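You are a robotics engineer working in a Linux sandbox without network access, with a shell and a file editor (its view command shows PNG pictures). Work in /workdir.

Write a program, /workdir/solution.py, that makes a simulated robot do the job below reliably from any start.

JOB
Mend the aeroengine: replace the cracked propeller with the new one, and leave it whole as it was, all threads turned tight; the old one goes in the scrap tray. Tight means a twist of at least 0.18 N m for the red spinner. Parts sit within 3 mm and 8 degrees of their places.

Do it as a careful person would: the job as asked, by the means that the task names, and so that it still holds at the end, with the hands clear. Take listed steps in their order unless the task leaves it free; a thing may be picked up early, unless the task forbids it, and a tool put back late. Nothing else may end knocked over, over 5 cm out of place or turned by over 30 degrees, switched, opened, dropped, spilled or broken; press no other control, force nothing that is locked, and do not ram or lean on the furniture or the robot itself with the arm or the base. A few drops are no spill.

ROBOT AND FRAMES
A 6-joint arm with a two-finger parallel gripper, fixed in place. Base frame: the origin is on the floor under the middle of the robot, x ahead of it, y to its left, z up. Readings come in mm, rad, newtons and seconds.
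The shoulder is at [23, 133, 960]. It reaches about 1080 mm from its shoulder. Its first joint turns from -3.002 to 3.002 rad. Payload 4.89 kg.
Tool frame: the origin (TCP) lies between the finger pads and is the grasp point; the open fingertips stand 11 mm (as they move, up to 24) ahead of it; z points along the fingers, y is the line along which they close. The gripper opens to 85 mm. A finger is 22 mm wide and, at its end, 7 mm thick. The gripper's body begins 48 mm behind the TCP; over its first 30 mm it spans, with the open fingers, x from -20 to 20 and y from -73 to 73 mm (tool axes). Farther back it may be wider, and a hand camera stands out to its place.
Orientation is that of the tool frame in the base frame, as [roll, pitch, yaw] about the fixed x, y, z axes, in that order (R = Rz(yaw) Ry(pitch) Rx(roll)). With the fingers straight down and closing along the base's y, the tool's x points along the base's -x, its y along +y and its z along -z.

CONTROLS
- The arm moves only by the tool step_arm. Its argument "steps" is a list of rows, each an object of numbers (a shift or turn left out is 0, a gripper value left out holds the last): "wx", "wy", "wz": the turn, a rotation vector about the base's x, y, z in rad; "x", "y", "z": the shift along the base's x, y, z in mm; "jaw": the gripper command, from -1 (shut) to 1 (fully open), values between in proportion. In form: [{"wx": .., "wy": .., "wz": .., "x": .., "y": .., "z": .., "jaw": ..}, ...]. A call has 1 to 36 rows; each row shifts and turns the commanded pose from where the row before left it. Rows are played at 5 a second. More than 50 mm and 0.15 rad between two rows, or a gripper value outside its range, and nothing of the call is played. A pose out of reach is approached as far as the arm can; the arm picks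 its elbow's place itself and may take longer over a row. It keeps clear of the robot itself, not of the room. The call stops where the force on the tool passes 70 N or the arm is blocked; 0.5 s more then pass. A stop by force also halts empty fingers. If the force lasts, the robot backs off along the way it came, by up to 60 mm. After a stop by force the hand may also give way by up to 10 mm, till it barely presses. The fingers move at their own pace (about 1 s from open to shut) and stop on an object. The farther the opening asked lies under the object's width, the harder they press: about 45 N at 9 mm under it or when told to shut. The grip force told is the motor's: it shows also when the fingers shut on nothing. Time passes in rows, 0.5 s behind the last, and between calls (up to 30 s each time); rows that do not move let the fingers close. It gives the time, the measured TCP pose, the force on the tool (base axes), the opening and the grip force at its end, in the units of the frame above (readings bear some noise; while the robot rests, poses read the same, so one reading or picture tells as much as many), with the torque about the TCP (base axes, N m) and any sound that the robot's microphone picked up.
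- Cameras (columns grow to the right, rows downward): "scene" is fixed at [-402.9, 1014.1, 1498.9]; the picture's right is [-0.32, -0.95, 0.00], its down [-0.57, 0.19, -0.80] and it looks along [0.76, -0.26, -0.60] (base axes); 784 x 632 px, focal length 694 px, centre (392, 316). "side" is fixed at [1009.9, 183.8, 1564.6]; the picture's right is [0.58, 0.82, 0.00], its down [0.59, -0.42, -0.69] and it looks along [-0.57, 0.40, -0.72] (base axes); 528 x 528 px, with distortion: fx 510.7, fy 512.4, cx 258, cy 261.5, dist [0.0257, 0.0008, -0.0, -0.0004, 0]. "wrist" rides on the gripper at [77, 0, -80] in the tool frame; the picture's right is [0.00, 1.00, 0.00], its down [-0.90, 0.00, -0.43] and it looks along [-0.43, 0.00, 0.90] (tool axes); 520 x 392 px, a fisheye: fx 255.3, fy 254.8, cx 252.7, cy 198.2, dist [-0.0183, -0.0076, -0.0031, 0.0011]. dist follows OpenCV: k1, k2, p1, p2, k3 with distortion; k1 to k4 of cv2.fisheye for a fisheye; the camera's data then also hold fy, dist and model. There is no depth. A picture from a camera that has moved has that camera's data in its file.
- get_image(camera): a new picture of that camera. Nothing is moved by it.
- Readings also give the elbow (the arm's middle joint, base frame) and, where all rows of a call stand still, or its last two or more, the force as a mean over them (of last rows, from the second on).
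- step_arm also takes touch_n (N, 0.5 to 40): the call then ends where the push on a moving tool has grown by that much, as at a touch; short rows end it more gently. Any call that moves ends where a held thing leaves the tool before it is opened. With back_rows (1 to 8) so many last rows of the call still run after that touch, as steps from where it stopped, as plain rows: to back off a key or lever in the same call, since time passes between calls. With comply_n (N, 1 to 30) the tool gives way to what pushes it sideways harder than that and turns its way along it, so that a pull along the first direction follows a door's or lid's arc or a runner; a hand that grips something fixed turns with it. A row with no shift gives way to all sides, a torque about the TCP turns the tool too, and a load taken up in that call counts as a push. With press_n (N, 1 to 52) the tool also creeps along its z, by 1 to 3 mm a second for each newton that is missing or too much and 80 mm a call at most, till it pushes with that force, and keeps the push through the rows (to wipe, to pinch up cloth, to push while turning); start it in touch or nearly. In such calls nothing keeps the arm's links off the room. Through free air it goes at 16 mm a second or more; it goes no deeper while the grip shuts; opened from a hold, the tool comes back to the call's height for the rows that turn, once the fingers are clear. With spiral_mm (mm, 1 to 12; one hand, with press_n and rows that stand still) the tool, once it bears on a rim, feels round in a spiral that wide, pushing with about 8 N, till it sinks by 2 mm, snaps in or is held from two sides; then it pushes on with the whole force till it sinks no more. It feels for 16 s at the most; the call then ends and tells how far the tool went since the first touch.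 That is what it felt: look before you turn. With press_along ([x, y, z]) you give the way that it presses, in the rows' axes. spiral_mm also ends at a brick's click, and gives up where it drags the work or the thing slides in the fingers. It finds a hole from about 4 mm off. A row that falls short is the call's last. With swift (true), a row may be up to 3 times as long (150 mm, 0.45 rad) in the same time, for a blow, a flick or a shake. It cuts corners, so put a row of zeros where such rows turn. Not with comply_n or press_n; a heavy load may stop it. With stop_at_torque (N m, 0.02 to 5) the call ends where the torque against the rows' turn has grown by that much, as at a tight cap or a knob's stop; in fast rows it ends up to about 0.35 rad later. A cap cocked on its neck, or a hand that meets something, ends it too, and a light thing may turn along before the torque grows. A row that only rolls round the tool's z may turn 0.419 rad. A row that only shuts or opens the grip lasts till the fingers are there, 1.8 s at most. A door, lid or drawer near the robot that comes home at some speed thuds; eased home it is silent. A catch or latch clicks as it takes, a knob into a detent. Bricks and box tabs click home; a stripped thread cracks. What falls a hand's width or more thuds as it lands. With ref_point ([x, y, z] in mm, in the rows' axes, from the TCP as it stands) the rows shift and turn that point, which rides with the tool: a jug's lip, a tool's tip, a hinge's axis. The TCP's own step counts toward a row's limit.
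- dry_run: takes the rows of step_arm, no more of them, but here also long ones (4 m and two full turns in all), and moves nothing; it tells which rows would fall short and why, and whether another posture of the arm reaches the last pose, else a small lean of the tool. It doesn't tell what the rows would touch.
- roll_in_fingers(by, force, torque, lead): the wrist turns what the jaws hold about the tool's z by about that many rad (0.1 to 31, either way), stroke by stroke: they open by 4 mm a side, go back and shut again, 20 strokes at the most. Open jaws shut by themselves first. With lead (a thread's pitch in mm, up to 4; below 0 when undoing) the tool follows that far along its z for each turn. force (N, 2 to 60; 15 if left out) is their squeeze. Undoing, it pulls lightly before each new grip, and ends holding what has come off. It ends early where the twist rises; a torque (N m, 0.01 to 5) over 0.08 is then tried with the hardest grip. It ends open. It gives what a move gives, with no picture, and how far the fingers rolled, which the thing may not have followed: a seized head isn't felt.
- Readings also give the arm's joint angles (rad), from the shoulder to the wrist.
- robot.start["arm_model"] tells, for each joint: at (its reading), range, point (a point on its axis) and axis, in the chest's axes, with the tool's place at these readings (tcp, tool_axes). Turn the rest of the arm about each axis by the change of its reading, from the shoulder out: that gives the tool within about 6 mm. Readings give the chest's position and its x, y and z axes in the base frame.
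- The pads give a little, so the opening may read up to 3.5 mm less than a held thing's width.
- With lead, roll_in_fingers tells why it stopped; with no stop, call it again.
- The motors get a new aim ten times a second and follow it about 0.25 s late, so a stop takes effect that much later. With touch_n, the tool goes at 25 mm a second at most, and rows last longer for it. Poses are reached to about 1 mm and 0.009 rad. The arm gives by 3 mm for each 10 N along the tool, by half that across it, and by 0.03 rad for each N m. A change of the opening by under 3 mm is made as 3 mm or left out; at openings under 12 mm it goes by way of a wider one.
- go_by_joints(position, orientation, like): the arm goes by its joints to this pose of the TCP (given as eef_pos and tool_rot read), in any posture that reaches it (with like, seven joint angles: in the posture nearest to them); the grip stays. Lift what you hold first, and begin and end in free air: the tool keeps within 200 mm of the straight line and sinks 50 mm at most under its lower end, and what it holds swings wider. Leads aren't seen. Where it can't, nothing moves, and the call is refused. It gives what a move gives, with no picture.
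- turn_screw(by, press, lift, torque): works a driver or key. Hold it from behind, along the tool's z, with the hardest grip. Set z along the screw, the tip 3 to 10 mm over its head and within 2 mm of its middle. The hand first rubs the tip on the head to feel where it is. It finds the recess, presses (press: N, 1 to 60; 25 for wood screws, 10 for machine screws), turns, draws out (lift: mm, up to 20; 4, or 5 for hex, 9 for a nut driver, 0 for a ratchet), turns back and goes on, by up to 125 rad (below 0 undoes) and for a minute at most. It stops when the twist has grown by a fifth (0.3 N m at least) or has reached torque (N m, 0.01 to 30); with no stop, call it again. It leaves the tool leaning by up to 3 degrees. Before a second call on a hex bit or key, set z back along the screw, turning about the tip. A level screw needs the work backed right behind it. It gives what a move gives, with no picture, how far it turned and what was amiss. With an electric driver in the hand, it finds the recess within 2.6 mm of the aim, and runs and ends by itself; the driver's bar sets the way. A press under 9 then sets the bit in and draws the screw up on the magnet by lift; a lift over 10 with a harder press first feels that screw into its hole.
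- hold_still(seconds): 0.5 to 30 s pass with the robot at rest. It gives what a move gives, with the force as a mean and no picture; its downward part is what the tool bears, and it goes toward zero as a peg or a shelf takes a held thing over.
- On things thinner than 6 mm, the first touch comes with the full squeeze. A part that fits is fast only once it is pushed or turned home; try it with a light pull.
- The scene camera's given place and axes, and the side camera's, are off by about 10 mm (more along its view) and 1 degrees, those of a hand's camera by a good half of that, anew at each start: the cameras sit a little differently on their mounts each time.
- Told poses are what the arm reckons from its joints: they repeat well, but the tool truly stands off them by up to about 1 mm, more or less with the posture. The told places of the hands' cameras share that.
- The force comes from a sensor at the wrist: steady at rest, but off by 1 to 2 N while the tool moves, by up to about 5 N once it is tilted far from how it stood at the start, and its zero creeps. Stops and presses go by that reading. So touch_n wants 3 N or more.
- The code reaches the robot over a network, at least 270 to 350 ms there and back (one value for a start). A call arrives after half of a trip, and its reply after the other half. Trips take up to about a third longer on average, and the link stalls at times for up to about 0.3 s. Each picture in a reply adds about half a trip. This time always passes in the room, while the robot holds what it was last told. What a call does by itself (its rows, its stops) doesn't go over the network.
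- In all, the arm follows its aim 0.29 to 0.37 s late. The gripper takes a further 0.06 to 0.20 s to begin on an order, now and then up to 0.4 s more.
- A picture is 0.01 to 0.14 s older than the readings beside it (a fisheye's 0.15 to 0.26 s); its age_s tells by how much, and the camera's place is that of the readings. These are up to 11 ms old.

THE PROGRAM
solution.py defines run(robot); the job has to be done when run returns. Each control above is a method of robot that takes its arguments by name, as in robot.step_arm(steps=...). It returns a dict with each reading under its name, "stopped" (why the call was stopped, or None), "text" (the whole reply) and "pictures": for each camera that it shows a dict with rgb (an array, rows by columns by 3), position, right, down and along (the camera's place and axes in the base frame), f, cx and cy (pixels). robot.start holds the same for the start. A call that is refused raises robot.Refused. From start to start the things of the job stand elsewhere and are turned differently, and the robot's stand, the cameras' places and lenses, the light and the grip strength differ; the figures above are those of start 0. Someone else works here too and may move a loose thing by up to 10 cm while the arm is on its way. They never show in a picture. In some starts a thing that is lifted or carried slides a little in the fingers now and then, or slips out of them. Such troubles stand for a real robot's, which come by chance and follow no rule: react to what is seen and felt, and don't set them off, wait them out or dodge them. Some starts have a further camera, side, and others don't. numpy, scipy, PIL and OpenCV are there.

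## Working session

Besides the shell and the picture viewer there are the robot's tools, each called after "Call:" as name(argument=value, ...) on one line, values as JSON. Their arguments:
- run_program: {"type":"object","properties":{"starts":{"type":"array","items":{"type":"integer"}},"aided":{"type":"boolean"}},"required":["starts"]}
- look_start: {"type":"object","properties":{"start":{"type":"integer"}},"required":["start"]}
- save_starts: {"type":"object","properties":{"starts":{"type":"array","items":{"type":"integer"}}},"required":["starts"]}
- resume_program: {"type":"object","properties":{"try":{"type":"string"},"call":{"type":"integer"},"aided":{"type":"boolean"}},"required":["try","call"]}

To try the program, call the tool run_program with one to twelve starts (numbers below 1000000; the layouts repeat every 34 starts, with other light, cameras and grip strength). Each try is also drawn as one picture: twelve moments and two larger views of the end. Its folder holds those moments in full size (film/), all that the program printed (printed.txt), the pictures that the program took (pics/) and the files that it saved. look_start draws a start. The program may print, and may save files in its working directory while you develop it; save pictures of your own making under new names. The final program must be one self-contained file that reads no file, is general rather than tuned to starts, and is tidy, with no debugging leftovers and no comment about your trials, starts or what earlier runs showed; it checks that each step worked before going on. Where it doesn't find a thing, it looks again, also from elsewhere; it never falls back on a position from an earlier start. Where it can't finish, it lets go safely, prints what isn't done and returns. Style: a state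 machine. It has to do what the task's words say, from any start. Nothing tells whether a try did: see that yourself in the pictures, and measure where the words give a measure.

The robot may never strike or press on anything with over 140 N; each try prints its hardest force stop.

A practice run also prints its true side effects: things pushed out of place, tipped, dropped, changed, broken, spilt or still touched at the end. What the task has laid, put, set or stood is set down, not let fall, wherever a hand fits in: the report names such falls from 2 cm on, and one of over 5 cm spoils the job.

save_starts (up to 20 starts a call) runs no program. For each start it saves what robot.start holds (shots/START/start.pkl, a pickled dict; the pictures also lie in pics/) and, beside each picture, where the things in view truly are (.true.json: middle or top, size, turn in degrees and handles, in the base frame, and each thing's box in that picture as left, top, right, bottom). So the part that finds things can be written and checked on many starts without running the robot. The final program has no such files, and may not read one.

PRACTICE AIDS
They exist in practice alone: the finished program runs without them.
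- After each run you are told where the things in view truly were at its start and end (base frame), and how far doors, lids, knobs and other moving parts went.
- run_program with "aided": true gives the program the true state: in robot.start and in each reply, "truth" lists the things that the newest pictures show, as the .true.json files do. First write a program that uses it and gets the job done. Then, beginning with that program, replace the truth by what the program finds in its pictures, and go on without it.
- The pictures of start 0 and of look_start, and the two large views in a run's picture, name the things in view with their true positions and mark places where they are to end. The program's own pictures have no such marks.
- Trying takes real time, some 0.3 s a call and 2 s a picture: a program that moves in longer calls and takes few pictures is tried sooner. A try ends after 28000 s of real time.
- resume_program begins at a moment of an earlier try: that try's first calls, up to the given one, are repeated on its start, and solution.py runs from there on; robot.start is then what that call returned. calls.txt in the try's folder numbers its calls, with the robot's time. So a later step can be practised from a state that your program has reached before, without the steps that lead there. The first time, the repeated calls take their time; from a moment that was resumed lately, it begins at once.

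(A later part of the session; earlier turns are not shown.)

```bash
cd /workdir && cat src/60_world.py src/65_sight.py
```

```text
# ---------------------------------------------------------------- what stands where

THREAD_PITCH, THREAD_LENGTH = 1.25, 5.5
WORK_AREA = MAT_HALF + 50


@dataclass(frozen=True, eq=False)
class Part:
    """A part of the stack: its looks, and the height of its middle on the engine."""
    kind: Kind
    half: np.ndarray  # half sizes where it is gripped
    core: np.ndarray  # close points where it is gripped
    skin: np.ndarray  # sparse points all over it
    seat: float

    @property
    def round(self):
        return not self.kind.period

    @property
    def turns(self):
        """The turns about its axis that leave it the same, the smallest first."""
        return sorted(np.radians(np.arange(-180, 180, 18 if self.round else 180)), key=abs)


PROPELLER_CORE = np.vstack([BLADE_SKIN.reshape(-1, 3)] + [
    (x, y, z) for x in np.linspace(-16, 16, 17) for y, z in dotted(rectangle(HUB_HALF[1:]), 1)])
PLATE_CORE = np.vstack([ring(PLATE_RADIUS, z, 48) for z in np.linspace(-PLATE_HALF, PLATE_HALF, 10)])
SPINNER_CORE = np.vstack([ring(SPINNER_RADIUS, z, 48) for z in np.arange(12) - SPINNER_HALF] + [SPINNER_SKIN])
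PROPELLER_SKIN = np.vstack([BLADE_SKIN[:, ::3, ::6].reshape(-1, 3), list(product((-1, 1), repeat=3)) * HUB_HALF])
OLD_PROPELLER, NEW_PROPELLER = (
    Part(kind, HUB_HALF, PROPELLER_CORE, PROPELLER_SKIN, FLANGE_TOP + HUB_HALF[2]) for kind in (OLD, NEW))
HUB_PLATE = Part(PLATE, np.array([PLATE_RADIUS, PLATE_RADIUS, PLATE_HALF]), PLATE_CORE,
                 PLATE_CORE.reshape(-1, 48, 3)[::9, ::4].reshape(-1, 3), NEW_PROPELLER.seat + HUB_HALF[2] + PLATE_HALF)
RED_SPINNER = Part(SPINNER, np.array([SPINNER_RADIUS, SPINNER_RADIUS, SPINNER_HALF]), SPINNER_CORE,
                   SPINNER_SKIN.reshape(-1, 48, 3)[::2, ::4].reshape(-1, 3), HUB_PLATE.seat + PLATE_HALF + SPINNER_HALF)
MENDED = [NEW_PROPELLER, HUB_PLATE, RED_SPINNER]
PARTS = MENDED + [OLD_PROPELLER]


def outside(excess):
    return np.linalg.norm(np.maximum(excess, 0), axis=-1) + np.minimum(excess.max(-1), 0)


def box(pose, middle, half):
    return lambda points: outside(np.abs(pose.into(points) - middle) - half)


def post(pose, radius, low, high):
    def distance(points):
        x, y, z = pose.into(points).T
        return outside(np.stack([np.hypot(x, y) - radius, np.maximum(z - high, low - z)], -1))
    return distance


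def wedge(pose):
    def distance(points):
        x, y, z = pose.into(points).T
        front = (z * LEAFLET_TOP[0] - y * LEAFLET_TOP[1]) / np.linalg.norm(LEAFLET_TOP)
        back = ((y - LEAFLET_DEEP) * LEAFLET_TOP[1] + z * (LEAFLET_DEEP - LEAFLET_TOP[0])) / np.linalg.norm(LEAFLET_TOP)
        return outside(np.stack([np.maximum(x, -x - LEAFLET_LONG), np.maximum(front, back), z - LEAFLET_TOP[1]], -1)) - 6
    return distance


class World:
    """The poses of the things as last seen, and the parts that sit on the engine."""

    def __init__(self):
        self.mat = self.tray = self.leaflet = self.engine = None
        self.pin_angle = 0.0
        self.stack = {OLD_PROPELLER: 0.0, HUB_PLATE: 0.0, RED_SPINNER: 0.0}  # and how far each is above its seat
        self.loose = {}

    @property
    def level(self):
        return self.mat.place[2]

    def seat(self, part):
        return self.engine @ Pose(part.seat * UP, about_z(self.pin_angle))

    def pose_of(self, part):
        return self.seat(part).shifted(self.stack[part] * UP) if part in self.stack else self.loose.get(part)

    def forget(self, part):
        self.stack.pop(part, None)
        self.loose.pop(part, None)

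    @property
    def wanted(self):
        """The part that goes on the shaft next, once the cracked propeller is off."""
        return None if OLD_PROPELLER in self.stack else next((part for part in MENDED if part not in self.stack), None)

    def in_tray(self, part):
        pose = self.loose.get(part)
        return pose is not None and (np.abs(self.tray.into(pose.out(part.skin))[:, :2]) < TRAY_HALF).all()

    def floor(self, points, border=0.0):
        """The height of the bench, the mat or the tray's floor under each point."""
        on_mat, in_tray = ((np.abs(pose.into(points)[..., :2]) < half).all(-1)
                           for pose, half in ((self.mat, MAT_HALF + border), (self.tray, TRAY_HALF)))
        return self.level + np.where(in_tray, TRAY_FLOOR, np.where(on_mat, 0, -MAT_THICK))

    def obstacles(self, but=None):
        """Distance functions of everything that the hand has to keep off."""
        engine = self.engine
        solids = [post(engine, FOOT_RADIUS, 0, 16), post(engine, 35, 0, 76), post(engine, 18, 0, FLANGE_TOP),
                  post(engine, 4, 0, SHAFT_TOP)]
        solids += [box(engine.nudged([0, 0, 0, 0, 0, k * CYLINDER_STEP]), (54, 0, 50), (25, 14, 19)) for k in range(7)]
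        if self.tray:
            solids += [box(self.tray, (*(0.97 * (start + end) / 2), 0), (*(np.abs(end - start) / 2 + 2), TRAY_HEIGHT))
                       for start, end in rectangle(TRAY_HALF)]
        if self.leaflet:
            solids.append(wedge(self.leaflet))
        for part in (part for part in PARTS if part is not but and self.pose_of(part)):
            pose, (_, wide, high) = self.pose_of(part), part.half
            solids.append(post(pose, wide, -high, high) if part.round else box(pose, 0, (BLADE_REACH, wide, high)))
        return solids

    def resting(self, part, pose):
        """The pose level on whatever lies under it."""
        return pose.levelled().at_height(self.floor(pose.place) + part.half[2])

    def mat_margin(self, points):
        """How far within the mat's edge the points lie."""
        return -(np.abs(self.mat.into(points)[..., :2]) - MAT_HALF).max(-1)


# ---------------------------------------------------------------- reading the pictures

LEVEL = [4, 4, 0, 0, 0, 0.06]
WIDE = (12, 9, 6, 4, 3, 2, 1.5)
SURE, MOVED_BY = 0.82, 120.0


def best_fit(views, kind, guesses, spread, axes=None, reaches=(6, 4, 3, 2, 1.5), least=0.55, colour=0.2):
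    """The best of the fits from these guesses, if the pictures bear it out, and its quality."""
    best = None
    for guess in guesses:
        pose, quality = fit_pose(views, kind.model, guess, spread, axes, reaches)
        if quality > least and colour_match(views, kind, pose) > colour:
            best, least = pose, quality
            if quality > SURE:
                break
    return best, least


def spot_mat(views, middle, half, levels):
    """Roughly where the mat is; its y points away from the robot."""
    found = [pose for z in levels for pose in candidates(views, MAT, middle.at_height(z), half, 1)]
    if not found:
        return None
    mat = max(found, key=lambda pose: colour_match(views, MAT, pose))
    return mat if mat.axes[:, 1] @ mat.place > 0 else mat.nudged([0, 0, 0, 0, 0, np.pi])


def fit_mat(views, mat):
    guesses = [mat.nudged([x, 0, 0, 0, 0, 0]) for x in (0, -25, 25)]
    return best_fit(views, MAT, guesses, [20, 20, 25, 0, 0, 0.08], reaches=(20, 16) + WIDE, least=0.5)[0]


def find_leaflet(views, world):
    ahead = world.mat @ Pose([-MAT_HALF[0] - 80, -MAT_HALF[1], 3 - MAT_THICK])
    guesses = candidates(views, LEAFLET, ahead, (90, 110), 3, np.arange(-0.3, 0.31, 0.03))
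    return best_fit(views, LEAFLET, guesses, [6, 10, 0, 0, 0, 0.04], reaches=WIDE[1:], least=0.5, colour=0.45)[0]


def find_fixture(views, world, kind, last, least):
    """Tray or engine: where it was last or near there, or at first anywhere on the mat."""
    pose, quality = best_fit(views, kind, [last] if last else [], LEVEL, least=least, colour=0.3)
    if quality < 0.7:
        guesses = candidates(views, kind, *((last, (MOVED_BY, MOVED_BY)) if last else (world.mat, WORK_AREA)), 4)
        better = quality + (0.15 if last else 0.05)
        pose = best_fit(views, kind, guesses, LEVEL, reaches=WIDE[1:], least=better, colour=0.3)[0] or pose
    if pose and last:
        pose = pose.nudged([0, 0, 0, 0, 0, wrap(pose.yaw - last.yaw, kind.period) - (pose.yaw - last.yaw)])
    return pose


def find_pin_angle(views, world):
    """The drive pins lie along the cracked propeller."""
    hub = world.engine.shifted(OLD_PROPELLER.seat * UP)
    guess = max((hub.nudged([0, 0, 0, 0, 0, a]) for a in np.arange(0, np.pi, 0.03)),
                key=lambda pose: colour_match(views, OLD, pose))
    pose, quality = fit_pose(views, blades_model, guess, [0.5, 0.5, 0.5, 0, 0, 0.06])
    return wrap(pose.yaw - hub.yaw, np.pi) if quality > 0.5 else None


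def calibrate(views, world, mount, level_spread):
    """Fits the hand camera's mount, the mat and the engine to pictures from several sides."""
    def poses(x):
        return world.mat.nudged([*x[6:9], 0, 0, x[9]]), world.engine.nudged([*x[10:12], x[8], 0, 0, x[12]])

    def layout(x):
        mat, engine = poses(x)
        for view in views:
            view.camera = view.told.nudged(mount + x[:6])
        shown = ((mat_model, mat), (engine_model, engine), (spinner_model, engine.shifted(RED_SPINNER.seat * UP)))
        return [(view, model, pose) for view in views for model, pose in shown]

    spread = [6, 6, 10, 0.012, 0.012, 0.012, 10, 10, level_spread, 0.03, 10, 10, 0.05]
    x, quality = fit_edges(layout, spread, (24, 20, 16) + WIDE + (1.5,))
    if quality < 0.6:
        raise Trouble("the pictures of the engine do not agree")
    world.mat, world.engine = poses(x)
    return mount + x[:6]


def find_on_shaft(view, world, part):
    """How far above its seat the part sits on the shaft, if it does."""
    seat = world.seat(part)
    guesses = [seat.shifted(z * UP) for z in np.arange(0, SHAFT_TOP + part.half[2] - part.seat + 3, 4)]
    spread = [0.7, 0.7, 3, 0.02, 0.02, 0 if part.round else 0.08]
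    pose, _ = best_fit([view], part.kind, guesses, spread, least=0.55, colour=0.3)
    if pose is None or pose.apart(seat) > 3.5 or pose.place[2] < seat.place[2] - 3.5:
        return None
    return max(pose.place[2] - seat.place[2], 0.0)


def fit_loose(view, world, part, spots, least):
    """Fits a part that lies about: level, or else tipped over."""
    views, level = [view], [world.resting(part, spot) for spot in spots]
    flat = [view.along_ray(spot.levelled(), world.level + floor + part.half[2])
            for spot in spots for floor in (0, -MAT_THICK, TRAY_FLOOR)]
    flat = [pose for pose in flat if abs(world.resting(part, pose).place[2] - pose.place[2]) < 1]
    pose, quality = best_fit(views, part.kind, flat, [4, 4, 0, 0, 0, 0 if part.round else 0.06], least=least, colour=0.35)
    if pose and quality > SURE:
        return pose
    tipped = [spot for spot in spots if spot.tilt > 0.1]
    if part is RED_SPINNER:
        spread = [1, 4, 4, 0.3, 0.15, 0]
        tipped += [spot.nudged([0, 0, -3, 0, 0, yaw]).nudged([0, 0, 0, 0, 1.7, 0])
                   for spot in level for yaw in np.arange(0, 2 * np.pi, 0.8)]
    elif part is HUB_PLATE:
        spread = [4, 4, 2, 0.2, 0.2, 0]
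        tipped = [spot.at_height(world.level) for spot in level if abs(world.mat_margin(spot.place)) < PLATE_RADIUS]
    else:
        spread = [4, 4, 2, 0.3, 0.05, 0.06]
        tipped += [spot.at_height(max(spot.place[2], world.level + 4)).nudged([0, 0, 0, roll, 0, 0])
                   for spot in level for roll in (0, 0.35, -0.35, 0.65, -0.65, 1.57)]
    return best_fit(views, part.kind, tipped, spread, least=quality + (0.08 if pose else 0), colour=0.35)[0] or pose


def find_loose(view, world, part, area=WORK_AREA):
    """A loose part: where it was last, or else anywhere in the area round the mat's middle."""
    last = world.loose.get(part)
    pose = last and fit_loose(view, world, part, [last], 0.62)
    if pose is None:
        yaws = [last.yaw - world.mat.yaw] if last and part.round else None
        spots = candidates([view], part.kind, world.mat.shifted(part.half[2] * UP), area, 4, yaws)
        spots = [spot for spot in spots if spot.apart(world.engine) > FOOT_RADIUS and
                 view.along_ray(spot, world.level + ROCKER_PLACE[2]).apart(world.engine) > FOOT_RADIUS + part.half[1] * part.round]
        pose = fit_loose(view, world, part, spots, 0.72)
    return pose


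def squeezed(grip, by_blade):
    """The part's pose in the tool frame once the pads have centred it; they turn a blade on edge."""
    axes = grip.axes
    if by_blade:
        along = grip.into([0, 0, fingertip(0)])[0]
        pitch = np.sign(along) * np.interp(abs(along), BLADE[:, 0], BLADE[:, 3])
        chord = axes @ [0, np.cos(pitch), np.sin(pitch)]
        axes = turn(tipping(chord, unit(chord * [1, 0, 1]))) @ axes
    return Pose(grip.place * [1, 0, 1], axes)


def find_in_hand(view, tool, part, grip):
    """The part's pose in the tool frame; the pads may have squared it, and it may have slid between them."""
    across = grip.axes[:, 1]
    flush = tipping(across, np.array([0, np.sign(across[1]), 0]))
    if part.round:
        flush = tipping(grip.axes[:, 2], unit(grip.axes[:, 2] * [1, 0, 1]))
    grips = [Pose(grip.place * [1, 0, 1], turn(share * flush) @ grip.axes)
             for share in ((1, 0.5, 0) if np.linalg.norm(flush) > 0.1 else (1,))]
    slides = [(0, 0, 0), *np.vstack([np.eye(3), -np.eye(3)]) * (5, 5, 0.15), (0, 0, 0.3), (0, 0, -0.3)]
    guesses = [(tool @ held).nudged([x, 0, z, 0, pitch, 0], tool.axes) for x, z, pitch in slides for held in grips]
    spread = [3, 0.7, 2, 0.01 if len(grips) == 1 else 0.1, 0.03 if part.round else 0.1, 0 if part.round else 0.01]
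    pose, _ = best_fit([view], part.kind, guesses, spread, tool.axes, WIDE[1:], least=0.5, colour=0.0)
    return pose and tool.inverse() @ pose
```

```bash
cd /workdir && cat src/70_plan.py
```

```text
# ---------------------------------------------------------------- planning

GRASP_ROOM, TRAVEL_ROOM = 4.0, 10.0
APPROACH, TOE, LEAST_BITE = 55.0, 2.0, 3.0
PLAYS = (18.0, 10.0)
MAX_LEAN, TIPPED = 0.9, 0.15
PITCHES, ROLLS = np.radians(np.arange(-50, 51, 10)), np.radians(np.arange(-21, 22, 7))
CLUTTER_FROM, CLUTTER_HEIGHT = 150.0, 50.0


@dataclass
class Station:
    """Where the tool takes a part or lets it go, and how wide the fingers open there."""
    tool: Pose
    opening: float


class Planner:
    def __init__(self, arm, world):
        self.arm, self.world = arm, world

    def rooms(self, tool, gap, solids, load=None):
        """How far hand, wrist and load keep off each obstacle and the bench; minus infinity if out of reach."""
        spare, roll, links = self.arm.posture(tool)
        if spare < SPARE_REACH or abs(roll) > ROLL_LIMIT:
            return np.full(len(solids) + 1, -np.inf)
        balls = hand_balls(round(gap))
        if load is not None:
            balls = np.vstack([balls, np.column_stack([load, np.zeros(len(load))])])
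        points, radii = np.vstack([tool.out(balls[:, :3]), links[:, :3]]), np.append(balls[:, 3], links[:, 3])
        _, back, height = self.world.mat.into(points).T
        over_bench = (height - radii - CLUTTER_HEIGHT * (back + radii > CLUTTER_FROM))[radii > 0]
        return np.array([(solid(points) - radii).min() for solid in solids] + [over_bench.min()])

    def first_clear(self, stations, solids, load=None, room=GRASP_ROOM):
        """The first of these stations that the hand can come to along its fingers."""
        for station in stations:
            way = (station.tool.backed(3), self.arm.behind(station.tool, APPROACH), station.tool.backed(APPROACH / 2))
            if all(self.rooms(tool, station.opening, solids, load).min() > room for tool in way):
                return station
        return None

    def release(self, tools, width, solids, load=None):
        return self.first_clear((Station(tool, width + play) for tool in tools for play in PLAYS), solids, load)

    def route(self, goal, load=None):
        """Stops on the lowest clear way to the goal."""
        arm, start, solids = self.arm, self.arm.tool, self.world.obstacles()
        ends = np.array([self.rooms(pose, arm.gap, solids, load) for pose in (start, goal)])
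        needed = np.where(np.isfinite(ends), np.minimum(ends - 1, TRAVEL_ROOM), TRAVEL_ROOM).min(0)

        def raised(pose, z, pull, slanted):
            way = pose.axes[:, 2] / pose.axes[2, 2] if slanted else UP
            return pose.shifted(max(z - pose.place[2], 0) * way + pull * unit((arm.shoulder - pose.place) * [1, 1, 0]))

        def clear(stops):
            return all((self.rooms(pose, arm.gap, solids, load) > needed).all()
                       for first, second in zip([start] + stops, stops) for pose in arm.way(first, second, 12, 0.12))

        if clear([goal]):
            return [goal]
        for pull, height, slanted in product((0, 25, 60, 120), (120, 150, 170, 190, 220, 260), (False, True)):
            stops = [raised(pose, self.world.level + height, pull, slanted) for pose in (start, goal)] + [goal]
            if clear(stops):
                return stops
        raise Trouble("there is no clear way")

    def viewpoint(self, place, height, roll, load=None):
        """A pose from which the hand camera looks down on the place."""
        solids = self.world.obstacles()
        for pull, more in product(range(0, 200, 20), (0, 0.4, -0.4)):
            tool = self.arm.upright([*place[:2], self.world.level + height], roll + more)
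            tool = tool.shifted(pull * unit((self.arm.shoulder - tool.place) * [1, 1, 0]) - 20 * tool.axes[:, 0])
            if self.rooms(tool, self.arm.gap, solids, load).min() > 1.5 * TRAVEL_ROOM:
                return tool
        raise Trouble("there is no place to look from")

    def reach_down(self, tool, gaps, lowest):
        """The tool moved along its fingers till their tips are just over the floor, and not under `lowest`."""
        corners = tool.out(np.vstack([fingertip_corners(gap).reshape(-1, 3) for gap in gaps]))
        floor = np.maximum(self.world.floor(corners, 2.0) + 0.5, lowest)
        return tool.backed((floor - corners[:, 2]).max() / -tool.axes[2, 2])

    def pinch(self, part, pose, tool, play, on_blade):
        """The grasp along this tool pose, and how deep the pads bite."""
        core = pose.out(part.core)
        x, y, _ = tool.into(core).T
        width = np.ptp(y[np.abs(x) < 11])
        lowest = -np.inf if on_blade else core[:, 2].min() + TOE + (part is RED_SPINNER)
        tool = self.reach_down(tool, (0 if on_blade else width, width + play), lowest)
        depth = np.where(np.abs(x) < 11, fingertip(width) - tool.into(core)[:, 2], -1.0)
        if on_blade or depth.max() <= 0:  # a blade turns on edge between the pads
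            return Station(tool, width + play), depth.max() / 2
        bites = [depth[side * y > (side * y[depth > 0]).max() - 0.5].max() for side in (-1, 1)]
        return Station(tool, width + play), min(bites)

    def grasps(self, part, pose, leans, offsets=(0,)):
        """Grasps across the part, at these offsets from its middle; the squarest and deepest come first."""
        top = pose.axes[:, 2]
        lying, tipped = part.round and pose.tilt > 1, not part.round and pose.tilt > TIPPED
        yaws = np.arctan2(top[1], top[0]) + np.array([0, np.pi]) if lying else pose.yaw + np.array(part.turns)
        options = []
        for (pitch, roll), yaw, play, offset in product(leans, yaws, PLAYS, offsets):
            if offset and roll:
                continue
            tool = Pose(pose.out([offset, 0, 0]), about_z(yaw) @ turn([roll, 0, 0]) @ turn([0, pitch, 0]) @ DOWN)
            if tipped:  # the low finger has to come first, or the hub slides off its ledge
                tool = tool.shifted(-1.5 * unit(top * [1, 1, 0]))
            station, bite = self.pinch(part, pose, tool, play, offset != 0)
            bite *= np.cos(pitch)
            askew = np.arccos(np.clip(-top @ tool.axes[:, 2], -1, 1)) + abs(top @ tool.axes[:, 1])
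            cost = askew - 0.2 * min(bite, 7) + 0.02 * abs(self.arm.posture(tool)[1]) - 0.01 * play
            cost += abs(offset) / 100 + (bool(offset) != tipped)
            options += [(cost, station)] if bite > LEAST_BITE else []
        return [station for _, station in sorted(options, key=lambda option: option[0])]

    def square_grasp(self, part, pose, room=GRASP_ROOM):
        """A grasp from straight above, for a part that lies level and no lower than the mat."""
        if pose.tilt > TIPPED or pose.place[2] < self.world.level + part.half[2] - 2:
            return None
        return self.first_clear(self.grasps(part, pose, [(0, 0)]), self.world.obstacles(but=part), room=room)

    def grasp(self, part):
        """A grasp from straight above, or else with the hand leaning, or by a blade."""
        pose = self.world.pose_of(part)
        station = self.square_grasp(part, pose)
        if station or part in self.world.stack:
            return station
        rolls, offsets = ([0], [0]) if part.round else (ROLLS, (0, 48, -48, 62, -62))
        return self.first_clear(self.grasps(part, pose, product(PITCHES, rolls), offsets), self.world.obstacles(but=part))

    def mounting(self, part, grip):
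        """The pose that has the held part on its seat."""
        seat = self.world.seat(part)
        tools = [seat.nudged([0, 0, 0, 0, 0, angle]) @ grip.inverse() for angle in part.turns]
        if not part.round or part is RED_SPINNER:
            tools.sort(key=lambda tool: abs(self.arm.posture(tool)[1]))
        return self.release(tools, 2 * part.half[1], self.world.obstacles())

    def placing(self, part, grip, target):
        """The pose that sets the held part down at the target, as level as the hand's lean allows."""
        lean = tipping((target @ grip.inverse()).axes[:, 2], -UP)
        excess = max(0.0, 1 - MAX_LEAN / max(np.linalg.norm(lean), 1e-6))
        tool = Pose(target.place, turn(excess * lean) @ target.axes) @ grip.inverse()
        points = tool.out(np.vstack([grip.out(part.skin), *fingertip_corners(self.arm.gap)]))
        return tool.shifted((self.world.floor(target.place) - points[:, 2].min()) * UP)

    def scrapping(self, part, grip):
        """The pose that lays the held propeller along the scrap tray."""
        options = [(abs(y) / 100 + abs(roll), self.placing(part, grip, self.world.tray.nudged([0, y, 0, roll, 0, 0])
                                                           .nudged([0, 0, 0, 0, 0, angle])))
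                   for y, roll, angle in product((0, 7, -7, 13, -13), (0, 0.14, -0.14, 0.26, -0.26), part.turns)]
        options.sort(key=lambda option: option[0] + 0.02 * abs(self.arm.posture(option[1])[1]))
        return self.release([tool for _, tool in options], self.arm.gap + 1, self.world.obstacles(), grip.out(part.skin))

    def parking(self, part, grip):
        """The pose that sets the held part down on a free stretch of the mat, where it is easy to take again."""
        world, arm = self.world, self.arm
        solids = world.obstacles() + [box(world.tray, 0, (*TRAY_HALF, TRAY_HEIGHT))]
        held = (arm.tool @ grip).levelled()
        yaws = [held.yaw] if part.round else held.yaw + np.radians(np.arange(-90, 90, 15))
        options = []
        for x, y, yaw in product(np.arange(-250, 251, 12.5), np.arange(-80, 81, 10), yaws):
            target = Pose(world.mat.out([x, y, part.half[2]]), about_z(yaw))
            outline = target.out(part.skin[::3] * [1, 1, 0])
            margin = world.mat_margin(outline).min()
            if margin > 8:
                room = min((solid(np.vstack([outline, outline + 60 * UP])).min() for solid in solids))
                worth = min(room, 70) + 0.6 * min(margin, 60) - 0.06 * target.apart(arm.tool) - 4 * abs(yaw - held.yaw)
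                options += [(worth, target)] if room > 12 else []
        options.sort(key=lambda option: -option[0])
        for least, (_, target) in product((TRAVEL_ROOM, GRASP_ROOM), options):
            tools = [self.placing(part, grip, target.nudged([0, 0, 0, 0, 0, angle])) for angle in part.turns]
            station = self.release(tools, max(arm.gap + 1, 2 * part.half[1]), solids)
            if station and self.square_grasp(part, target, least):
                return station
        return None
```

```bash
cd /workdir && cat src/80_job.py
```

```text
# ---------------------------------------------------------------- the job

TIGHT_TWIST = 0.28
SEAT_PLAY, SQUARE, MOST_TROUBLES = 2.5, 0.07, 14


class Job:
    """The state machine: each state is a method that returns the next one."""

    def __init__(self, robot):
        self.robot = robot
        self.arm, self.world = Arm(robot), World()
        self.plan = Planner(self.arm, self.world)
        self.part = None  # the part being worked on
        self.grip = None  # its pose in the tool frame while it is held
        self.measured = self.held_well = self.scrapped = self.tight = False

    @property
    def load(self):
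        return None if self.grip is None else self.grip.out(self.part.skin)

    def travel(self, goal):
        for stop in self.plan.route(goal, self.load):
            self.arm.go(stop)

    def look_at(self, place, height=175, roll=0.0):
        self.travel(self.plan.viewpoint(place, height, roll, self.load))
        return self.arm.look()

    def overview(self, mat, z):
        """A picture of the whole mat, from its near side."""
        tool = Pose([*mat.out([0, -40, 0])[:2], z], about_z(mat.yaw - np.pi / 2) @ DOWN)
        while self.arm.posture(tool)[0] < 5 * SPARE_REACH:
            tool = tool.shifted(10 * unit((self.arm.shoulder - tool.place) * [1, 1, 0]))
        self.arm.go(tool, 40)
        return self.arm.look()

    def first_sights(self):
        """Sets of pictures to look for the mat in: the fixed cameras, then the hand's from several sides."""
        pictures = self.robot.start["pictures"]
        for name in ("scene", "side"):
            if name in pictures:
                yield [View(pictures[name]), View(pictures["wrist"])]
        z = self.arm.tool.place[2]
        for bearing in (0.0, 0.8, 1.6, -0.8):
            self.arm.go(self.arm.upright([*(about_z(bearing) @ [650, 0, 0])[:2], z]), 40)
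            yield [self.arm.look()]

    def survey(self):
        arm, world = self.arm, self.world
        for views in self.first_sights():
            rough = spot_mat(views, Pose([300, 0, 0]), (700, 1000), arm.shoulder[2] - np.arange(20, 321, 40))
            if rough is None:
                continue
            views = [self.overview(rough, arm.tool.place[2])]
            rough = spot_mat(views, rough, (250, 250), rough.place[2] + np.arange(-120, 121, 20))
            world.mat = rough and fit_mat(views, rough)
            if world.mat:
                break
        else:
            raise Trouble("the mat is not to be seen")
        views = [self.overview(world.mat, world.level + 280)]
        world.mat = fit_mat(views, world.mat) or world.mat
        world.engine = find_fixture(views, world, ENGINE, None, 0.4)
        if world.engine is None:
            raise Trouble("the engine is not to be seen")
        world.leaflet = find_leaflet(views, world)
        self.whole_mat = views[0]
        return self.measure

    def feel_spinner(self):
        """Touches the spinner's tip with the shut fingers; returns how much higher it is than reckoned."""
        arm = self.arm
        top = self.world.seat(RED_SPINNER).place + SPINNER_HALF * UP
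        above = arm.upright(top + 22 * UP)
        while arm.posture(above.backed(fingertip(0)))[0] < 4 * SPARE_REACH and above.tilt < 0.3:
            above = above.nudged([0, 0, 0, 0, -0.03, 0])
        self.travel(above.nudged([0, 3.5, -fingertip(0), 0, 0, 0]))
        arm.set_gap(0)
        if not arm.feel(44):
            raise Trouble("the spinner was not felt")
        rise = arm.tool.out([0, 0, fingertip(0)])[2] - top[2]
        arm.go(arm.tool.backed(8), 8)
        arm.set_gap(FULL_GAP)
        return rise

    def measure(self):
        arm, world = self.arm, self.world
        views = [self.look_at(world.engine.place, 205, roll) for roll in (-1.5, 1.5, 0)]
        world.engine = find_fixture(views[-1:], world, ENGINE, world.engine, 0.4) or world.engine
        views.insert(0, self.whole_mat)
        arm.mount = calibrate(views, world, arm.mount, 10)
        rise = self.feel_spinner() * UP
        world.mat, world.engine = world.mat.shifted(rise), world.engine.shifted(rise)
        views.append(arm.look())
        arm.mount = calibrate(views, world, arm.mount, 0)
        pin_angle = find_pin_angle(views, world)
        if pin_angle is None:
            raise Trouble("the cracked propeller is not to be seen on the engine")
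        world.pin_angle, world.leaflet = pin_angle, find_leaflet(views, world)
        world.tray = find_fixture(views[:1], world, TRAY, None, 0.45)
        self.measured = True
        return self.choose

    def refresh(self, view):
        """Follows whatever the picture shows; anything loose may have been moved."""
        world = self.world
        engine = find_fixture([view], world, ENGINE, world.engine, 0.45) if view.shows(world.engine) else None
        world.engine = engine or world.engine
        if world.tray and view.shows(world.tray):
            world.tray = find_fixture([view], world, TRAY, world.tray, 0.45) or world.tray
        world.leaflet = world.leaflet or find_leaflet([view], world)
        for part, last in list(world.loose.items()):
            pose = find_loose(view, world, part) if view.shows(last) else None
            if pose:
                world.loose[part] = pose
            elif part is self.part:
                world.forget(part)
        return engine is not None

    def choose(self):
        world = self.world
        top = next(reversed(world.stack), None)
        self.part = next((part for part in PARTS if world.pose_of(part) is None), None)
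        if self.part or world.tray is None:
            return self.find
        unseated = top and (not self.tight if top is RED_SPINNER else world.stack[top] > SEAT_PLAY)
        if NEW_PROPELLER in world.loose and not self.plan.square_grasp(NEW_PROPELLER, world.loose[NEW_PROPELLER]):
            self.part = NEW_PROPELLER
        elif OLD_PROPELLER in world.stack or unseated:
            self.part = top
        else:
            self.part = world.wanted if self.scrapped else OLD_PROPELLER
        return self.grasp if self.part else self.inspect

    def find(self):
        """Looks for a missing part, or the tray, all along the mat and from several sides."""
        world, part = self.world, self.part
        places = [world.mat.out([x, 0, 0]) for x in (-230, -80, 70, 220)]
        places.sort(key=lambda place: np.linalg.norm(place - self.arm.tool.place))
        if part is None:
            places.sort(key=lambda place: -world.mat.into(place)[0])
        self.arm.set_gap(FULL_GAP)
        for (roll, area), place in product(((0, WORK_AREA), (1.4, WORK_AREA + 70), (-1.4, WORK_AREA + 140)), places):
            view = self.look_at(place, 175, roll)
            self.refresh(view)
            if part is None:
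                world.tray = find_fixture([view], world, TRAY, None, 0.45)
            else:
                self.spot(view, part, area)
            if world.pose_of(part) if part else world.tray:
                return self.choose
        raise Trouble(f"the {part.kind.name if part else TRAY.name} is not to be seen")

    def spot(self, view, part, area):
        world = self.world
        pose = find_loose(view, world, part, area)
        if pose:
            world.loose[part] = pose
        elif view.shows(world.engine) and all(other.seat < part.seat for other in world.stack):
            above = find_on_shaft(view, world, part)
            if above is not None:
                world.stack[part] = above

    def approach(self, plan, hover):
        """Goes over the planned station and looks, until the plan holds still."""
        arm = self.arm
        station = plan()
        for _ in range(5):
            if station is None:
                raise Trouble(f"the hand has no room for the {self.part.kind.name}")
            if self.grip is None and abs(arm.gap - station.opening) > 3:
                arm.set_gap(station.opening)
            self.travel(hover(station.tool))
            view = arm.look()
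            if self.grip is not None:
                self.follow_grip(view)
            engine_seen = self.refresh(view)
            if self.grip is None and self.world.pose_of(self.part) is None:
                raise Trouble(f"the {self.part.kind.name} is gone from its place")
            if not engine_seen and station.tool.apart(self.world.engine) < FOOT_RADIUS:
                raise Trouble("the engine is gone from its place")
            before, station = station, plan()
            if station and station.tool.apart(before.tool) < 4 and abs(station.opening - before.opening) < 3 and \
                    np.linalg.norm(angle_of(station.tool.axes @ before.tool.axes.T)) < 0.1:
                arm.settle(hover(station.tool))
                return station
        raise Trouble(f"the place for the {self.part.kind.name} does not hold still")

    def follow_grip(self, view):
        grip = find_in_hand(view, self.arm.tool, self.part, self.grip)
        self.grip = grip or self.grip
        self.held_well = grip is not None and grip.tilt < SQUARE and abs(grip.place[0]) < 9 and \
            grip.place[2] < fingertip(self.arm.gap) + 0.5

    def grasp(self):
        arm, world, part = self.arm, self.world, self.part
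        station = self.approach(lambda: self.plan.grasp(part), lambda tool: arm.behind(tool, APPROACH))
        if arm.move(station.tool, 5, touch_n=6) and np.linalg.norm(station.tool.place - arm.tool.place) > 3:
            raise Trouble(f"the fingers met something beside the {part.kind.name}")
        grip = arm.tool.inverse() @ world.pose_of(part)
        if part is RED_SPINNER and part in world.stack:
            self.tight = False
            if not any("come off" in arm.roll(-1, 30, torque) for torque in (0.4, 0.6)):
                raise Trouble("the spinner does not come off")
        by_blade = abs(grip.into([0, 0, fingertip(0)])[0]) > BLADE[1, 0]
        if not arm.close(BLADE_THICK if by_blade else 2 * part.half[1]):
            raise Trouble(f"the fingers missed the {part.kind.name}")
        self.grip = squeezed(grip, by_blade)
        self.scrapped &= part is not OLD_PROPELLER
        world.forget(part)
        arm.draw_back(APPROACH)
        self.follow_grip(arm.look())
        return self.deliver

    def deliver(self):
        return self.mount if self.part is self.world.wanted and self.scrapped and self.held_well else self.set_down

    def let_go(self, opening):
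        self.arm.set_gap(opening)
        self.grip = None

    def set_down(self):
        arm, world, part = self.arm, self.world, self.part
        plan = self.plan.scrapping if part is OLD_PROPELLER else self.plan.parking
        station = self.approach(lambda: plan(part, self.grip), lambda tool: arm.behind(tool, APPROACH))
        arm.go(station.tool.shifted(14 * UP), 5, touch_n=5)
        if not arm.feel(30):
            raise Trouble(f"the {part.kind.name} met no ground")
        world.loose[part] = world.resting(part, arm.tool @ self.grip)
        sink = abs(arm.tool.axes[2, 1]) * (station.opening - arm.gap) / 2
        if sink > 2:  # the lower finger of a leaning hand needs room to open
            arm.go(arm.tool.shifted((sink - 1) * UP), 5)
        self.let_go(station.opening)
        arm.draw_back(APPROACH)
        self.refresh(arm.look())
        if part is OLD_PROPELLER:
            self.scrapped = world.in_tray(part)
        return self.choose

    def mount(self):
        arm, world, part = self.arm, self.world, self.part
        clear = SHAFT_TOP + 14 - (part.seat - part.half[2])
        station = self.approach(lambda: self.plan.mounting(part, self.grip), lambda tool: tool.shifted(clear * UP))
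        if not self.held_well:
            return self.set_down
        seated = station.tool.place[2] + (THREAD_LENGTH if part is RED_SPINNER else 0.0)
        if not arm.feel(clear + 6):
            raise Trouble(f"the {part.kind.name} missed the shaft")
        for attempt in range(5):
            if arm.tool.place[2] < seated + SEAT_PLAY:
                break
            if attempt == 4 or arm.tool.apart(station.tool) > 6:
                raise Trouble(f"the {part.kind.name} does not go down the shaft")
            arm.stay(press_n=8, spiral_mm=4)
        if part is RED_SPINNER:
            return self.tighten
        world.stack[part] = 0.0
        self.let_go(station.opening)
        arm.draw_back(APPROACH)
        return self.choose

    def tighten(self):
        """Runs the spinner down with a light grip, then turns it tight with the wrist."""
        arm, world = self.arm, self.world
        self.grip, world.stack[RED_SPINNER] = None, 0.0
        for _ in range(3):
            station = self.plan.grasp(RED_SPINNER)
            if station is None or "twist" not in arm.roll(1, 10, 0.06):
                break
            arm.go(station.tool, 14, touch_n=6)
            self.tight = arm.close(2 * SPINNER_RADIUS) and arm.twist(TIGHT_TWIST)
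            self.let_go(station.opening)
            if self.tight:
                arm.draw_back(APPROACH)
                return self.choose
        raise Trouble("the spinner does not get tight")

    def inspect(self):
        """The stack is as high as it was, and the cracked propeller lies in the tray."""
        world = self.world
        self.refresh(self.look_at(world.engine.place, 205))
        if abs(self.feel_spinner()) > SEAT_PLAY:
            self.tight = False
            raise Trouble("the spinner is not home")
        self.part = OLD_PROPELLER
        self.refresh(self.look_at(world.tray.place, 205))
        self.scrapped = world.in_tray(OLD_PROPELLER)
        if not self.scrapped:
            raise Trouble("the cracked propeller is not in the tray")
        print("The new propeller is on, the spinner is tight and the cracked propeller lies in the tray.")
        return None

    def recover(self):
        """Backs off and looks at how things stand."""
        arm, world = self.arm, self.world
        arm.stay(6)
        if self.grip is None or not arm.held:
            self.let_go(max(arm.gap, 2 * PLATE_RADIUS + PLAYS[1]))
        if world.engine is None or arm.tool.place[2] < world.level + SHAFT_TOP + APPROACH:
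            arm.draw_back(APPROACH if world.engine else 0)
        if not self.measured:
            return self.survey
        self.part = self.part if self.grip else None
        self.refresh(self.look_at(world.engine.place, 205))
        return self.deliver if self.grip else self.choose

    def give_up(self):
        """Sets down what the hand holds, opens it and says what is left to do."""
        arm, world = self.arm, self.world
        try:
            if self.grip is not None:
                station = self.plan.parking(self.part, self.grip)
                if station:
                    self.travel(arm.behind(station.tool, APPROACH))
                arm.feel(200)
            self.let_go(arm.gap + PLAYS[0])
            arm.draw_back(APPROACH)
        except (Trouble, self.robot.Refused) as trouble:
            print(f"The hand stays where it is: {trouble}.")
        undone = [f"mounting the {part.kind.name}" for part in MENDED
                  if OLD_PROPELLER in world.stack or world.stack.get(part, np.inf) > SEAT_PLAY]
        undone += [] if self.tight else ["tightening the spinner"]
        undone += [] if self.scrapped else ["scrapping the cracked propeller"]
        print("Not done:", ", ".join(undone) or "the last check")


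def run(robot):
    job = Job(robot)
    state, troubles = job.survey, 0
    while state:
        try:
            state = state()
        except (Trouble, robot.Refused) as trouble:
            troubles += 1
            print(f"Trouble in {state.__name__}: {trouble}.")
            state = job.recover if troubles < MOST_TROUBLES else job.give_up
```

```bash
cd /workdir && cat devhook.py dev.py shots.py ed.py build.sh lg.sh chk.py t29.py t31.py; ls runs | tail -15; ls
```

```text
# ======== dev hooks
import pickle as _pk, sys as _sys, time as _time, traceback as _tb
np.set_printoptions(suppress=True, precision=1, linewidth=250)
_S = dict(n=0, truth={}, t=0, arm=None, call=0, prev={})
_LOG = open('log.txt', 'w', buffering=1)
def log(*a): print('%5.0f #%d' % (_S['t'], _S['call']), *a, file=_LOG)
def _fmt(x):
    if isinstance(x, Pose): return 'P%s%s' % (x.place, np.degrees(Rotation.from_matrix(x.axes).as_euler('xyz')))
    if isinstance(x, Part): return x.kind.name
    if isinstance(x, Kind): return x.name
    if isinstance(x, Station): return "S(%s o%.0f)" % (_fmt(x.tool), x.opening)
    if isinstance(x, (float, np.floating)): return '%.2f' % x
    if isinstance(x, np.ndarray): return str(x)
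    if isinstance(x, (str, bool, int, type(None))): return str(x)
    if callable(x): return getattr(x, '__name__', '')
    return ''
class _Spy:
    def __init__(s, r): s.r = r; s.start = r.start; s.Refused = r.Refused; s._t(r.start)
    def _t(s, o):
        tr = o.get('truth') or []
        if isinstance(tr, dict): tr = tr.get('things', [])
        for t in tr:
            n = t['name']; c = np.array(t.get('centre', t.get('top'))); p = _S['truth'].get(n); _S['truth'][n] = t
            if p and (np.linalg.norm(c - p.get('centre', p.get('top'))) > 2.5 or p.get('tilt') != t.get('tilt')) and 'moves' not in t and n != 'scrap tray': log('      TRUTH', n, c, t.get('yaw'), t.get('tilt'))
    def __getattr__(s, name):
        def f(**k):
            o = getattr(s.r, name)(**k); _S['call'] += 1; _S['t'] = o.get('t', _S['t'])
            if name == 'get_image':
                s._t(o); a = _S['arm']; pic = o['pictures'][k['camera']]; tool = View(pic).told @ a.camera_on_tool.inverse()
                _pk.dump(dict(pic=pic, p=tool.place, R=tool.axes, gap=a.gap, mount=a.mount, truth=dict(_S['truth']), world=_snap()), open('%03d.pkl' % _S['n'], 'wb')); log('    pic', _S['n'], _fmt(tool)); _S['n'] += 1
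            elif o.get('stopped') or name != 'step_arm' or len(k) > 1 or 'jaw' in k['steps'][0]:
                log('    ', name, {a: b for a, b in k.items() if a != 'steps'}, np.array(o['eef_pos']), 'gap', o['finger_gap'], o['gripper_force'], 'F', o['force'], 'Mz', o['moment'][2], o.get('fingers rolled', ''), str(o.get('stopped') or '')[:70])
            return o
        return f
def _snap():
    w = _S.get('world'); f = lambda p: None if p is None else (p.place, p.axes)
    return w and dict(mat=f(w.mat), tray=f(w.tray), leaflet=f(w.leaflet), engine=f(w.engine), pin_angle=w.pin_angle, stack=[p.kind.name for p in w.stack], loose={k.kind.name: f(p) for k, p in w.loose.items()})
def _trace(f, pre=False):
    def g(*a, **k):
        t = _time.process_time(); _S['q'] = []
        if pre: log('==', f.__name__, *filter(None, map(_fmt, a)))
        try: r = f(*a, **k)
        except Trouble as e: log('  !!', f.__name__, e); raise
        if not pre: log('  ', f.__name__, *filter(None, map(_fmt, a)), '->', _fmt(r), ' '.join(_S['q'][:8]), '(%.1fs)' % (_time.process_time() - t))
        return r
    g.__name__ = f.__name__
    return g
_fe = fit_edges
def fit_edges(*a):
    r = _fe(*a); _S.setdefault('q', []).append('q%.2f' % r[1]); return r
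for _n in 'spot_mat fit_mat find_leaflet find_fixture find_pin_angle calibrate find_on_shaft find_loose find_in_hand'.split(): globals()[_n] = _trace(globals()[_n])
for _n in ("grasp", "parking", "mounting", "scrapping"):
    if hasattr(Planner, _n): setattr(Planner, _n, _trace(getattr(Planner, _n)))
for _n in 'survey measure choose find unscrew grasp set_down mount tighten inspect recover give_up'.split():
    if hasattr(Job, _n): setattr(Job, _n, _trace(getattr(Job, _n), True))
_ai, _wi = Arm.__init__, World.__init__
def _ai2(s, r): _S['arm'] = s; _ai(s, r)
def _wi2(s): _S['world'] = s; _wi(s)
Arm.__init__, World.__init__ = _ai2, _wi2
_run = run
def run(robot):
    try: _run(_Spy(robot))
    except Exception: log(_tb.format_exc()); print(_tb.format_exc()[-600:])
import glob,pickle,os,sys,time,json
import numpy as np
np.set_printoptions(suppress=True, precision=2, linewidth=200)
for _f in sorted(glob.glob('/workdir/src/*.py')): exec(compile(open(_f).read(),_f,'exec'))
from mont import mont
def load(f,mount=None,gap=85):
    d=pickle.load(open(f,'rb')); mount=d.get('mount',np.zeros(6)) if mount is None else mount
    v=View(d['pic'],mount); v.rgb=np.asarray(d['pic']['rgb'],np.float32); v.tool=Pose(d['p'],d['R']); v.d=d
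    if v.fisheye:
        for piece in finger_pieces(d.get('gap',gap)): v.hide(v.tool.out(piece))
    v.truth=d['truth']; v.name=f; return v
def TC(v,n): t=v.truth[n]; return np.array(t.get('centre',t.get('top')))
def TY(v,n): return np.radians(v.truth[n]['yaw'])
def TP(v,n): return Pose(TC(v,n),about_z(TY(v,n)))
def bgr(a): return np.clip(a[...,::-1],0,255).astype(np.uint8).copy()
def overlay(v,model,pose,size=400,gain=1.4,pad=1.25,box=None):
    e=model(pose.into(v.camera.place)); P=pose.out(e[:,:3]); px=v.project(P); ok=v.sees(P)
    c=(px.max(0)+px.min(0))/2; h=max(np.abs(px-c).max()*pad,15)
    if box is not None: c=v.project(pose.place); h=box
    S=size/(2*h); M=np.array([[S,0,-(c[0]-h)*S],[0,S,-(c[1]-h)*S]])
    im=cv2.warpAffine(bgr(v.rgb*gain),M,(size,size),flags=cv2.INTER_CUBIC)
    for p,o in zip(px,ok): cv2.circle(im,tuple(np.round((p-c+h)*S*8).astype(int).tolist()),9,(0,255,0) if o else (255,0,255),-1,cv2.LINE_AA,3)
    return im
MO=pickle.load(open('/workdir/mounts.pkl','rb'))
def gapof(f):
    t=os.path.basename(f)[3:-4]; n=int(os.path.basename(f)[:2])
    if n<5 or '009' in f: return 85
    return 30 if t in('off','lift','carry','low','grip','over','in') else 47
def L(f):
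    f=glob.glob('/workdir/runs/'+f+'*.pkl')[0]; r=f.split('/')[-2]
    return load(f,MO[r],gapof(f)) if r in MO else load(f)
def world_of(d):
    w=World(); s=d['world']; f=lambda p: None if p is None else Pose(*p)
    w.mat,w.tray,w.leaflet,w.engine=[f(s[k]) for k in('mat','tray','leaflet','engine')]; w.pin_angle=s['pin_angle']
    N={p.kind.name:p for p in PARTS}; w.stack={N[n]:0.0 for n in s['stack']}; w.loose={N[n]:f(p) for n,p in s['loose'].items()}; return w
class FakeRobot:
    def __init__(s,n=0): s.start=pickle.load(open(f'/workdir/shots/{n}/start.pkl','rb'))
def eul(p): return np.degrees(Rotation.from_matrix(p.axes).as_euler('xyz')).round(1)
def lean(tool,mat): a=-mat.axes.T@tool.axes[:,2]; return np.degrees(np.arctan2(a[:2],a[2])).round()
from dev import *
import re
MATS={}
def truth(n):
    T={}
    for f in glob.glob(f'/workdir/shots/{n}/pics/*.true.json'):
        t=json.load(open(f)); t=t.get('things',t) if isinstance(t,dict) else t
        for x in t: T[x['name']]=x
    return T
NS=sorted(map(int,os.listdir('/workdir/shots')))
for n in NS:
    t=truth(n).get('teal project board')
    if t: MATS[n%34]=Pose([*t['centre'][:2],789],about_z(np.radians(t['yaw'])))
for f in sorted(glob.glob('/workdir/runs/0[12]*/008.pkl')):
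    n=int(f.split('start')[1].split('/')[0])
    if n%34 not in MATS:
        d=pickle.load(open(f,'rb'))
        if d.get('world') and d['world']['tray']: MATS[n%34]=Pose(*d['world']['mat'])
def start(n): return pickle.load(open(f'/workdir/shots/{n}/start.pkl','rb'))
import glob
def path(f): return glob.glob('/workdir/src/'+f+'*')[0]
def sub(f,a,b):
    f=path(f); s=open(f).read(); assert s.count(a)==1,(f,a,s.count(a)); open(f,'w').write(s.replace(a,b))
def between(f,a,b,new):
    """replace from the start of a up to (not including) b"""
    f=path(f); s=open(f).read(); assert s.count(a)==1,(f,a,s.count(a)); i=s.index(a); j=s.index(b,i+len(a)) if b else len(s); open(f,'w').write(s[:i]+new+s[j:])
#!/bin/bash
cd /workdir; cat src/*.py > final.py; if [ "$1" = final ]; then cp final.py solution.py; else cat final.py devhook.py $1 > solution.py; fi; python3 -m py_compile solution.py && wc -l solution.py
#!/bin/bash
# lg.sh RUN [pattern to drop]
grep -v "find_fixture\|  pic\|step_arm {} \|== choose\|spot_mat\|fit_mat${2:+\\|$2}" /workdir/runs/$1*/log.txt | sed 's/  */ /g; s/stopped in row [0-9]*: //; s/the force on the tool changed.*/TOUCH/; s/(0\.[0-9]s)//; s/step_arm //; s/F \[[^]]*\] Mz [-0-9.]*//; s/\[ /[/g' | cut -c1-200
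"""summary of runs from their logs: python3 chk.py 017"""
import sys,glob,re
for pre in sys.argv[1:]:
  for d in sorted(glob.glob(f'/workdir/runs/{pre}_*'),key=lambda d:int(d.split('start')[1])):
    L=open(d+'/log.txt').read().splitlines(); out=[]
    for i,l in enumerate(L):
        m=re.search(r'== (\w+)',l)
        if m and m[1] not in('choose','survey','measure'): out.append({'grasp':'g','set_down':'s','mount':'M','tighten':'T','inspect':'I','find':'f','recover':'R','give_up':'X'}[m[1]])
        if 'spiral_mm' in l: out.append('~')
        if '!!' in l: out.append('!')
    print(d.split('/')[-1],''.join(out))
from dev import *
ims=[]
for f in ['020_start52/001','020_start52/012','020_start63/001']:
    v=load('runs/'+f+'.pkl'); p=TP(v,'model aeroengine').at_height(789)
    T=Pose([*TC(v,'red spinner')[:2],789])
    r=max((fit_pose([v],engine_model,T.nudged([0,0,0,0,0,a]),LEVEL,reaches=WIDE[1:]) for a in np.arange(0,0.9,0.1)),key=lambda r:r[1])
    print(f,r[1],colour_match([v],ENGINE,r[0]))
    ims.append(np.vstack([bgr(v.rgb),bgr(np.repeat(likeness(v.smooth,GREY)[...,None],3,2)*255),overlay(v,engine_model,r[0],520,1.0)[60:460]]))
cv2.imwrite('v/a.png',np.hstack(ims))
from shots import *
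print(len(MATS), sorted(set(range(34))-set(MATS)))
A={};Z=[]
for n in NS:
    if n%34 not in MATS: continue
    s=start(n); m=MATS[n%34]; Z.append(s['eef_pos'])
    for cam,p in s['pictures'].items():
        v=View(p); row=[]
        for pts,sign in ((MAT_FACE,-1),(dotted(rectangle(MAT_HALF+25),5),1)):
            P=m.out(np.column_stack([pts,np.zeros(len(pts))])); P=P[v.sees(P)]; c=v.colours(P); l=np.log(c+4)
            ch=np.column_stack([l[:,0]-l[:,1],l[:,2]-l[:,1],l[:,1]]); ch=ch[sign*ch[:,0]>0.18]
            row+=list(np.median(ch,0))+[len(ch)/len(pts)] if len(ch)>10 else [np.nan]*4
        A.setdefault(cam,[]).append(row+[n])
print(np.percentile(Z,[0,50,100],axis=0))
for cam,a in A.items():
    a=np.array(a); print(cam,len(a)); print(np.nanpercentile(a[:,:8],[0,5,25,50,75,95,100],axis=0)); print(a[np.argsort(a[:,0])[:4]],a[np.argsort(-a[:,0])[:3]])
019_start46
019_start49
019_start56
020_start43
020_start47
020_start48
020_start50
020_start52
020_start54
020_start55
020_start56
020_start58
020_start59
020_start61
020_start63
__pycache__
build.sh
chk.py
crop.py
dev.py
devhook.py
ed.py
exp.py
final.py
lay.py
lg.sh
lib0.py
mont.py
mounts.pkl
pics
runs
shots
shots.py
showlog.py
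solution.py
src
start0
summ.py
t1.py
t10.py
t11.py
t12.py
t13.py
t14.py
t15.py
t16.py
t17.py
t18.py
t19.py
t2.py
t20.py
t21.py
t22.py
t23.py
t24.py
t25.py
t26.py
t27.py
t28.py
t29.py
t3.py
t30.py
t31.py
t4.py
t5.py
t6.py
t7.py
t8.py
t9.py
v
x1.py
x_reach.py
```

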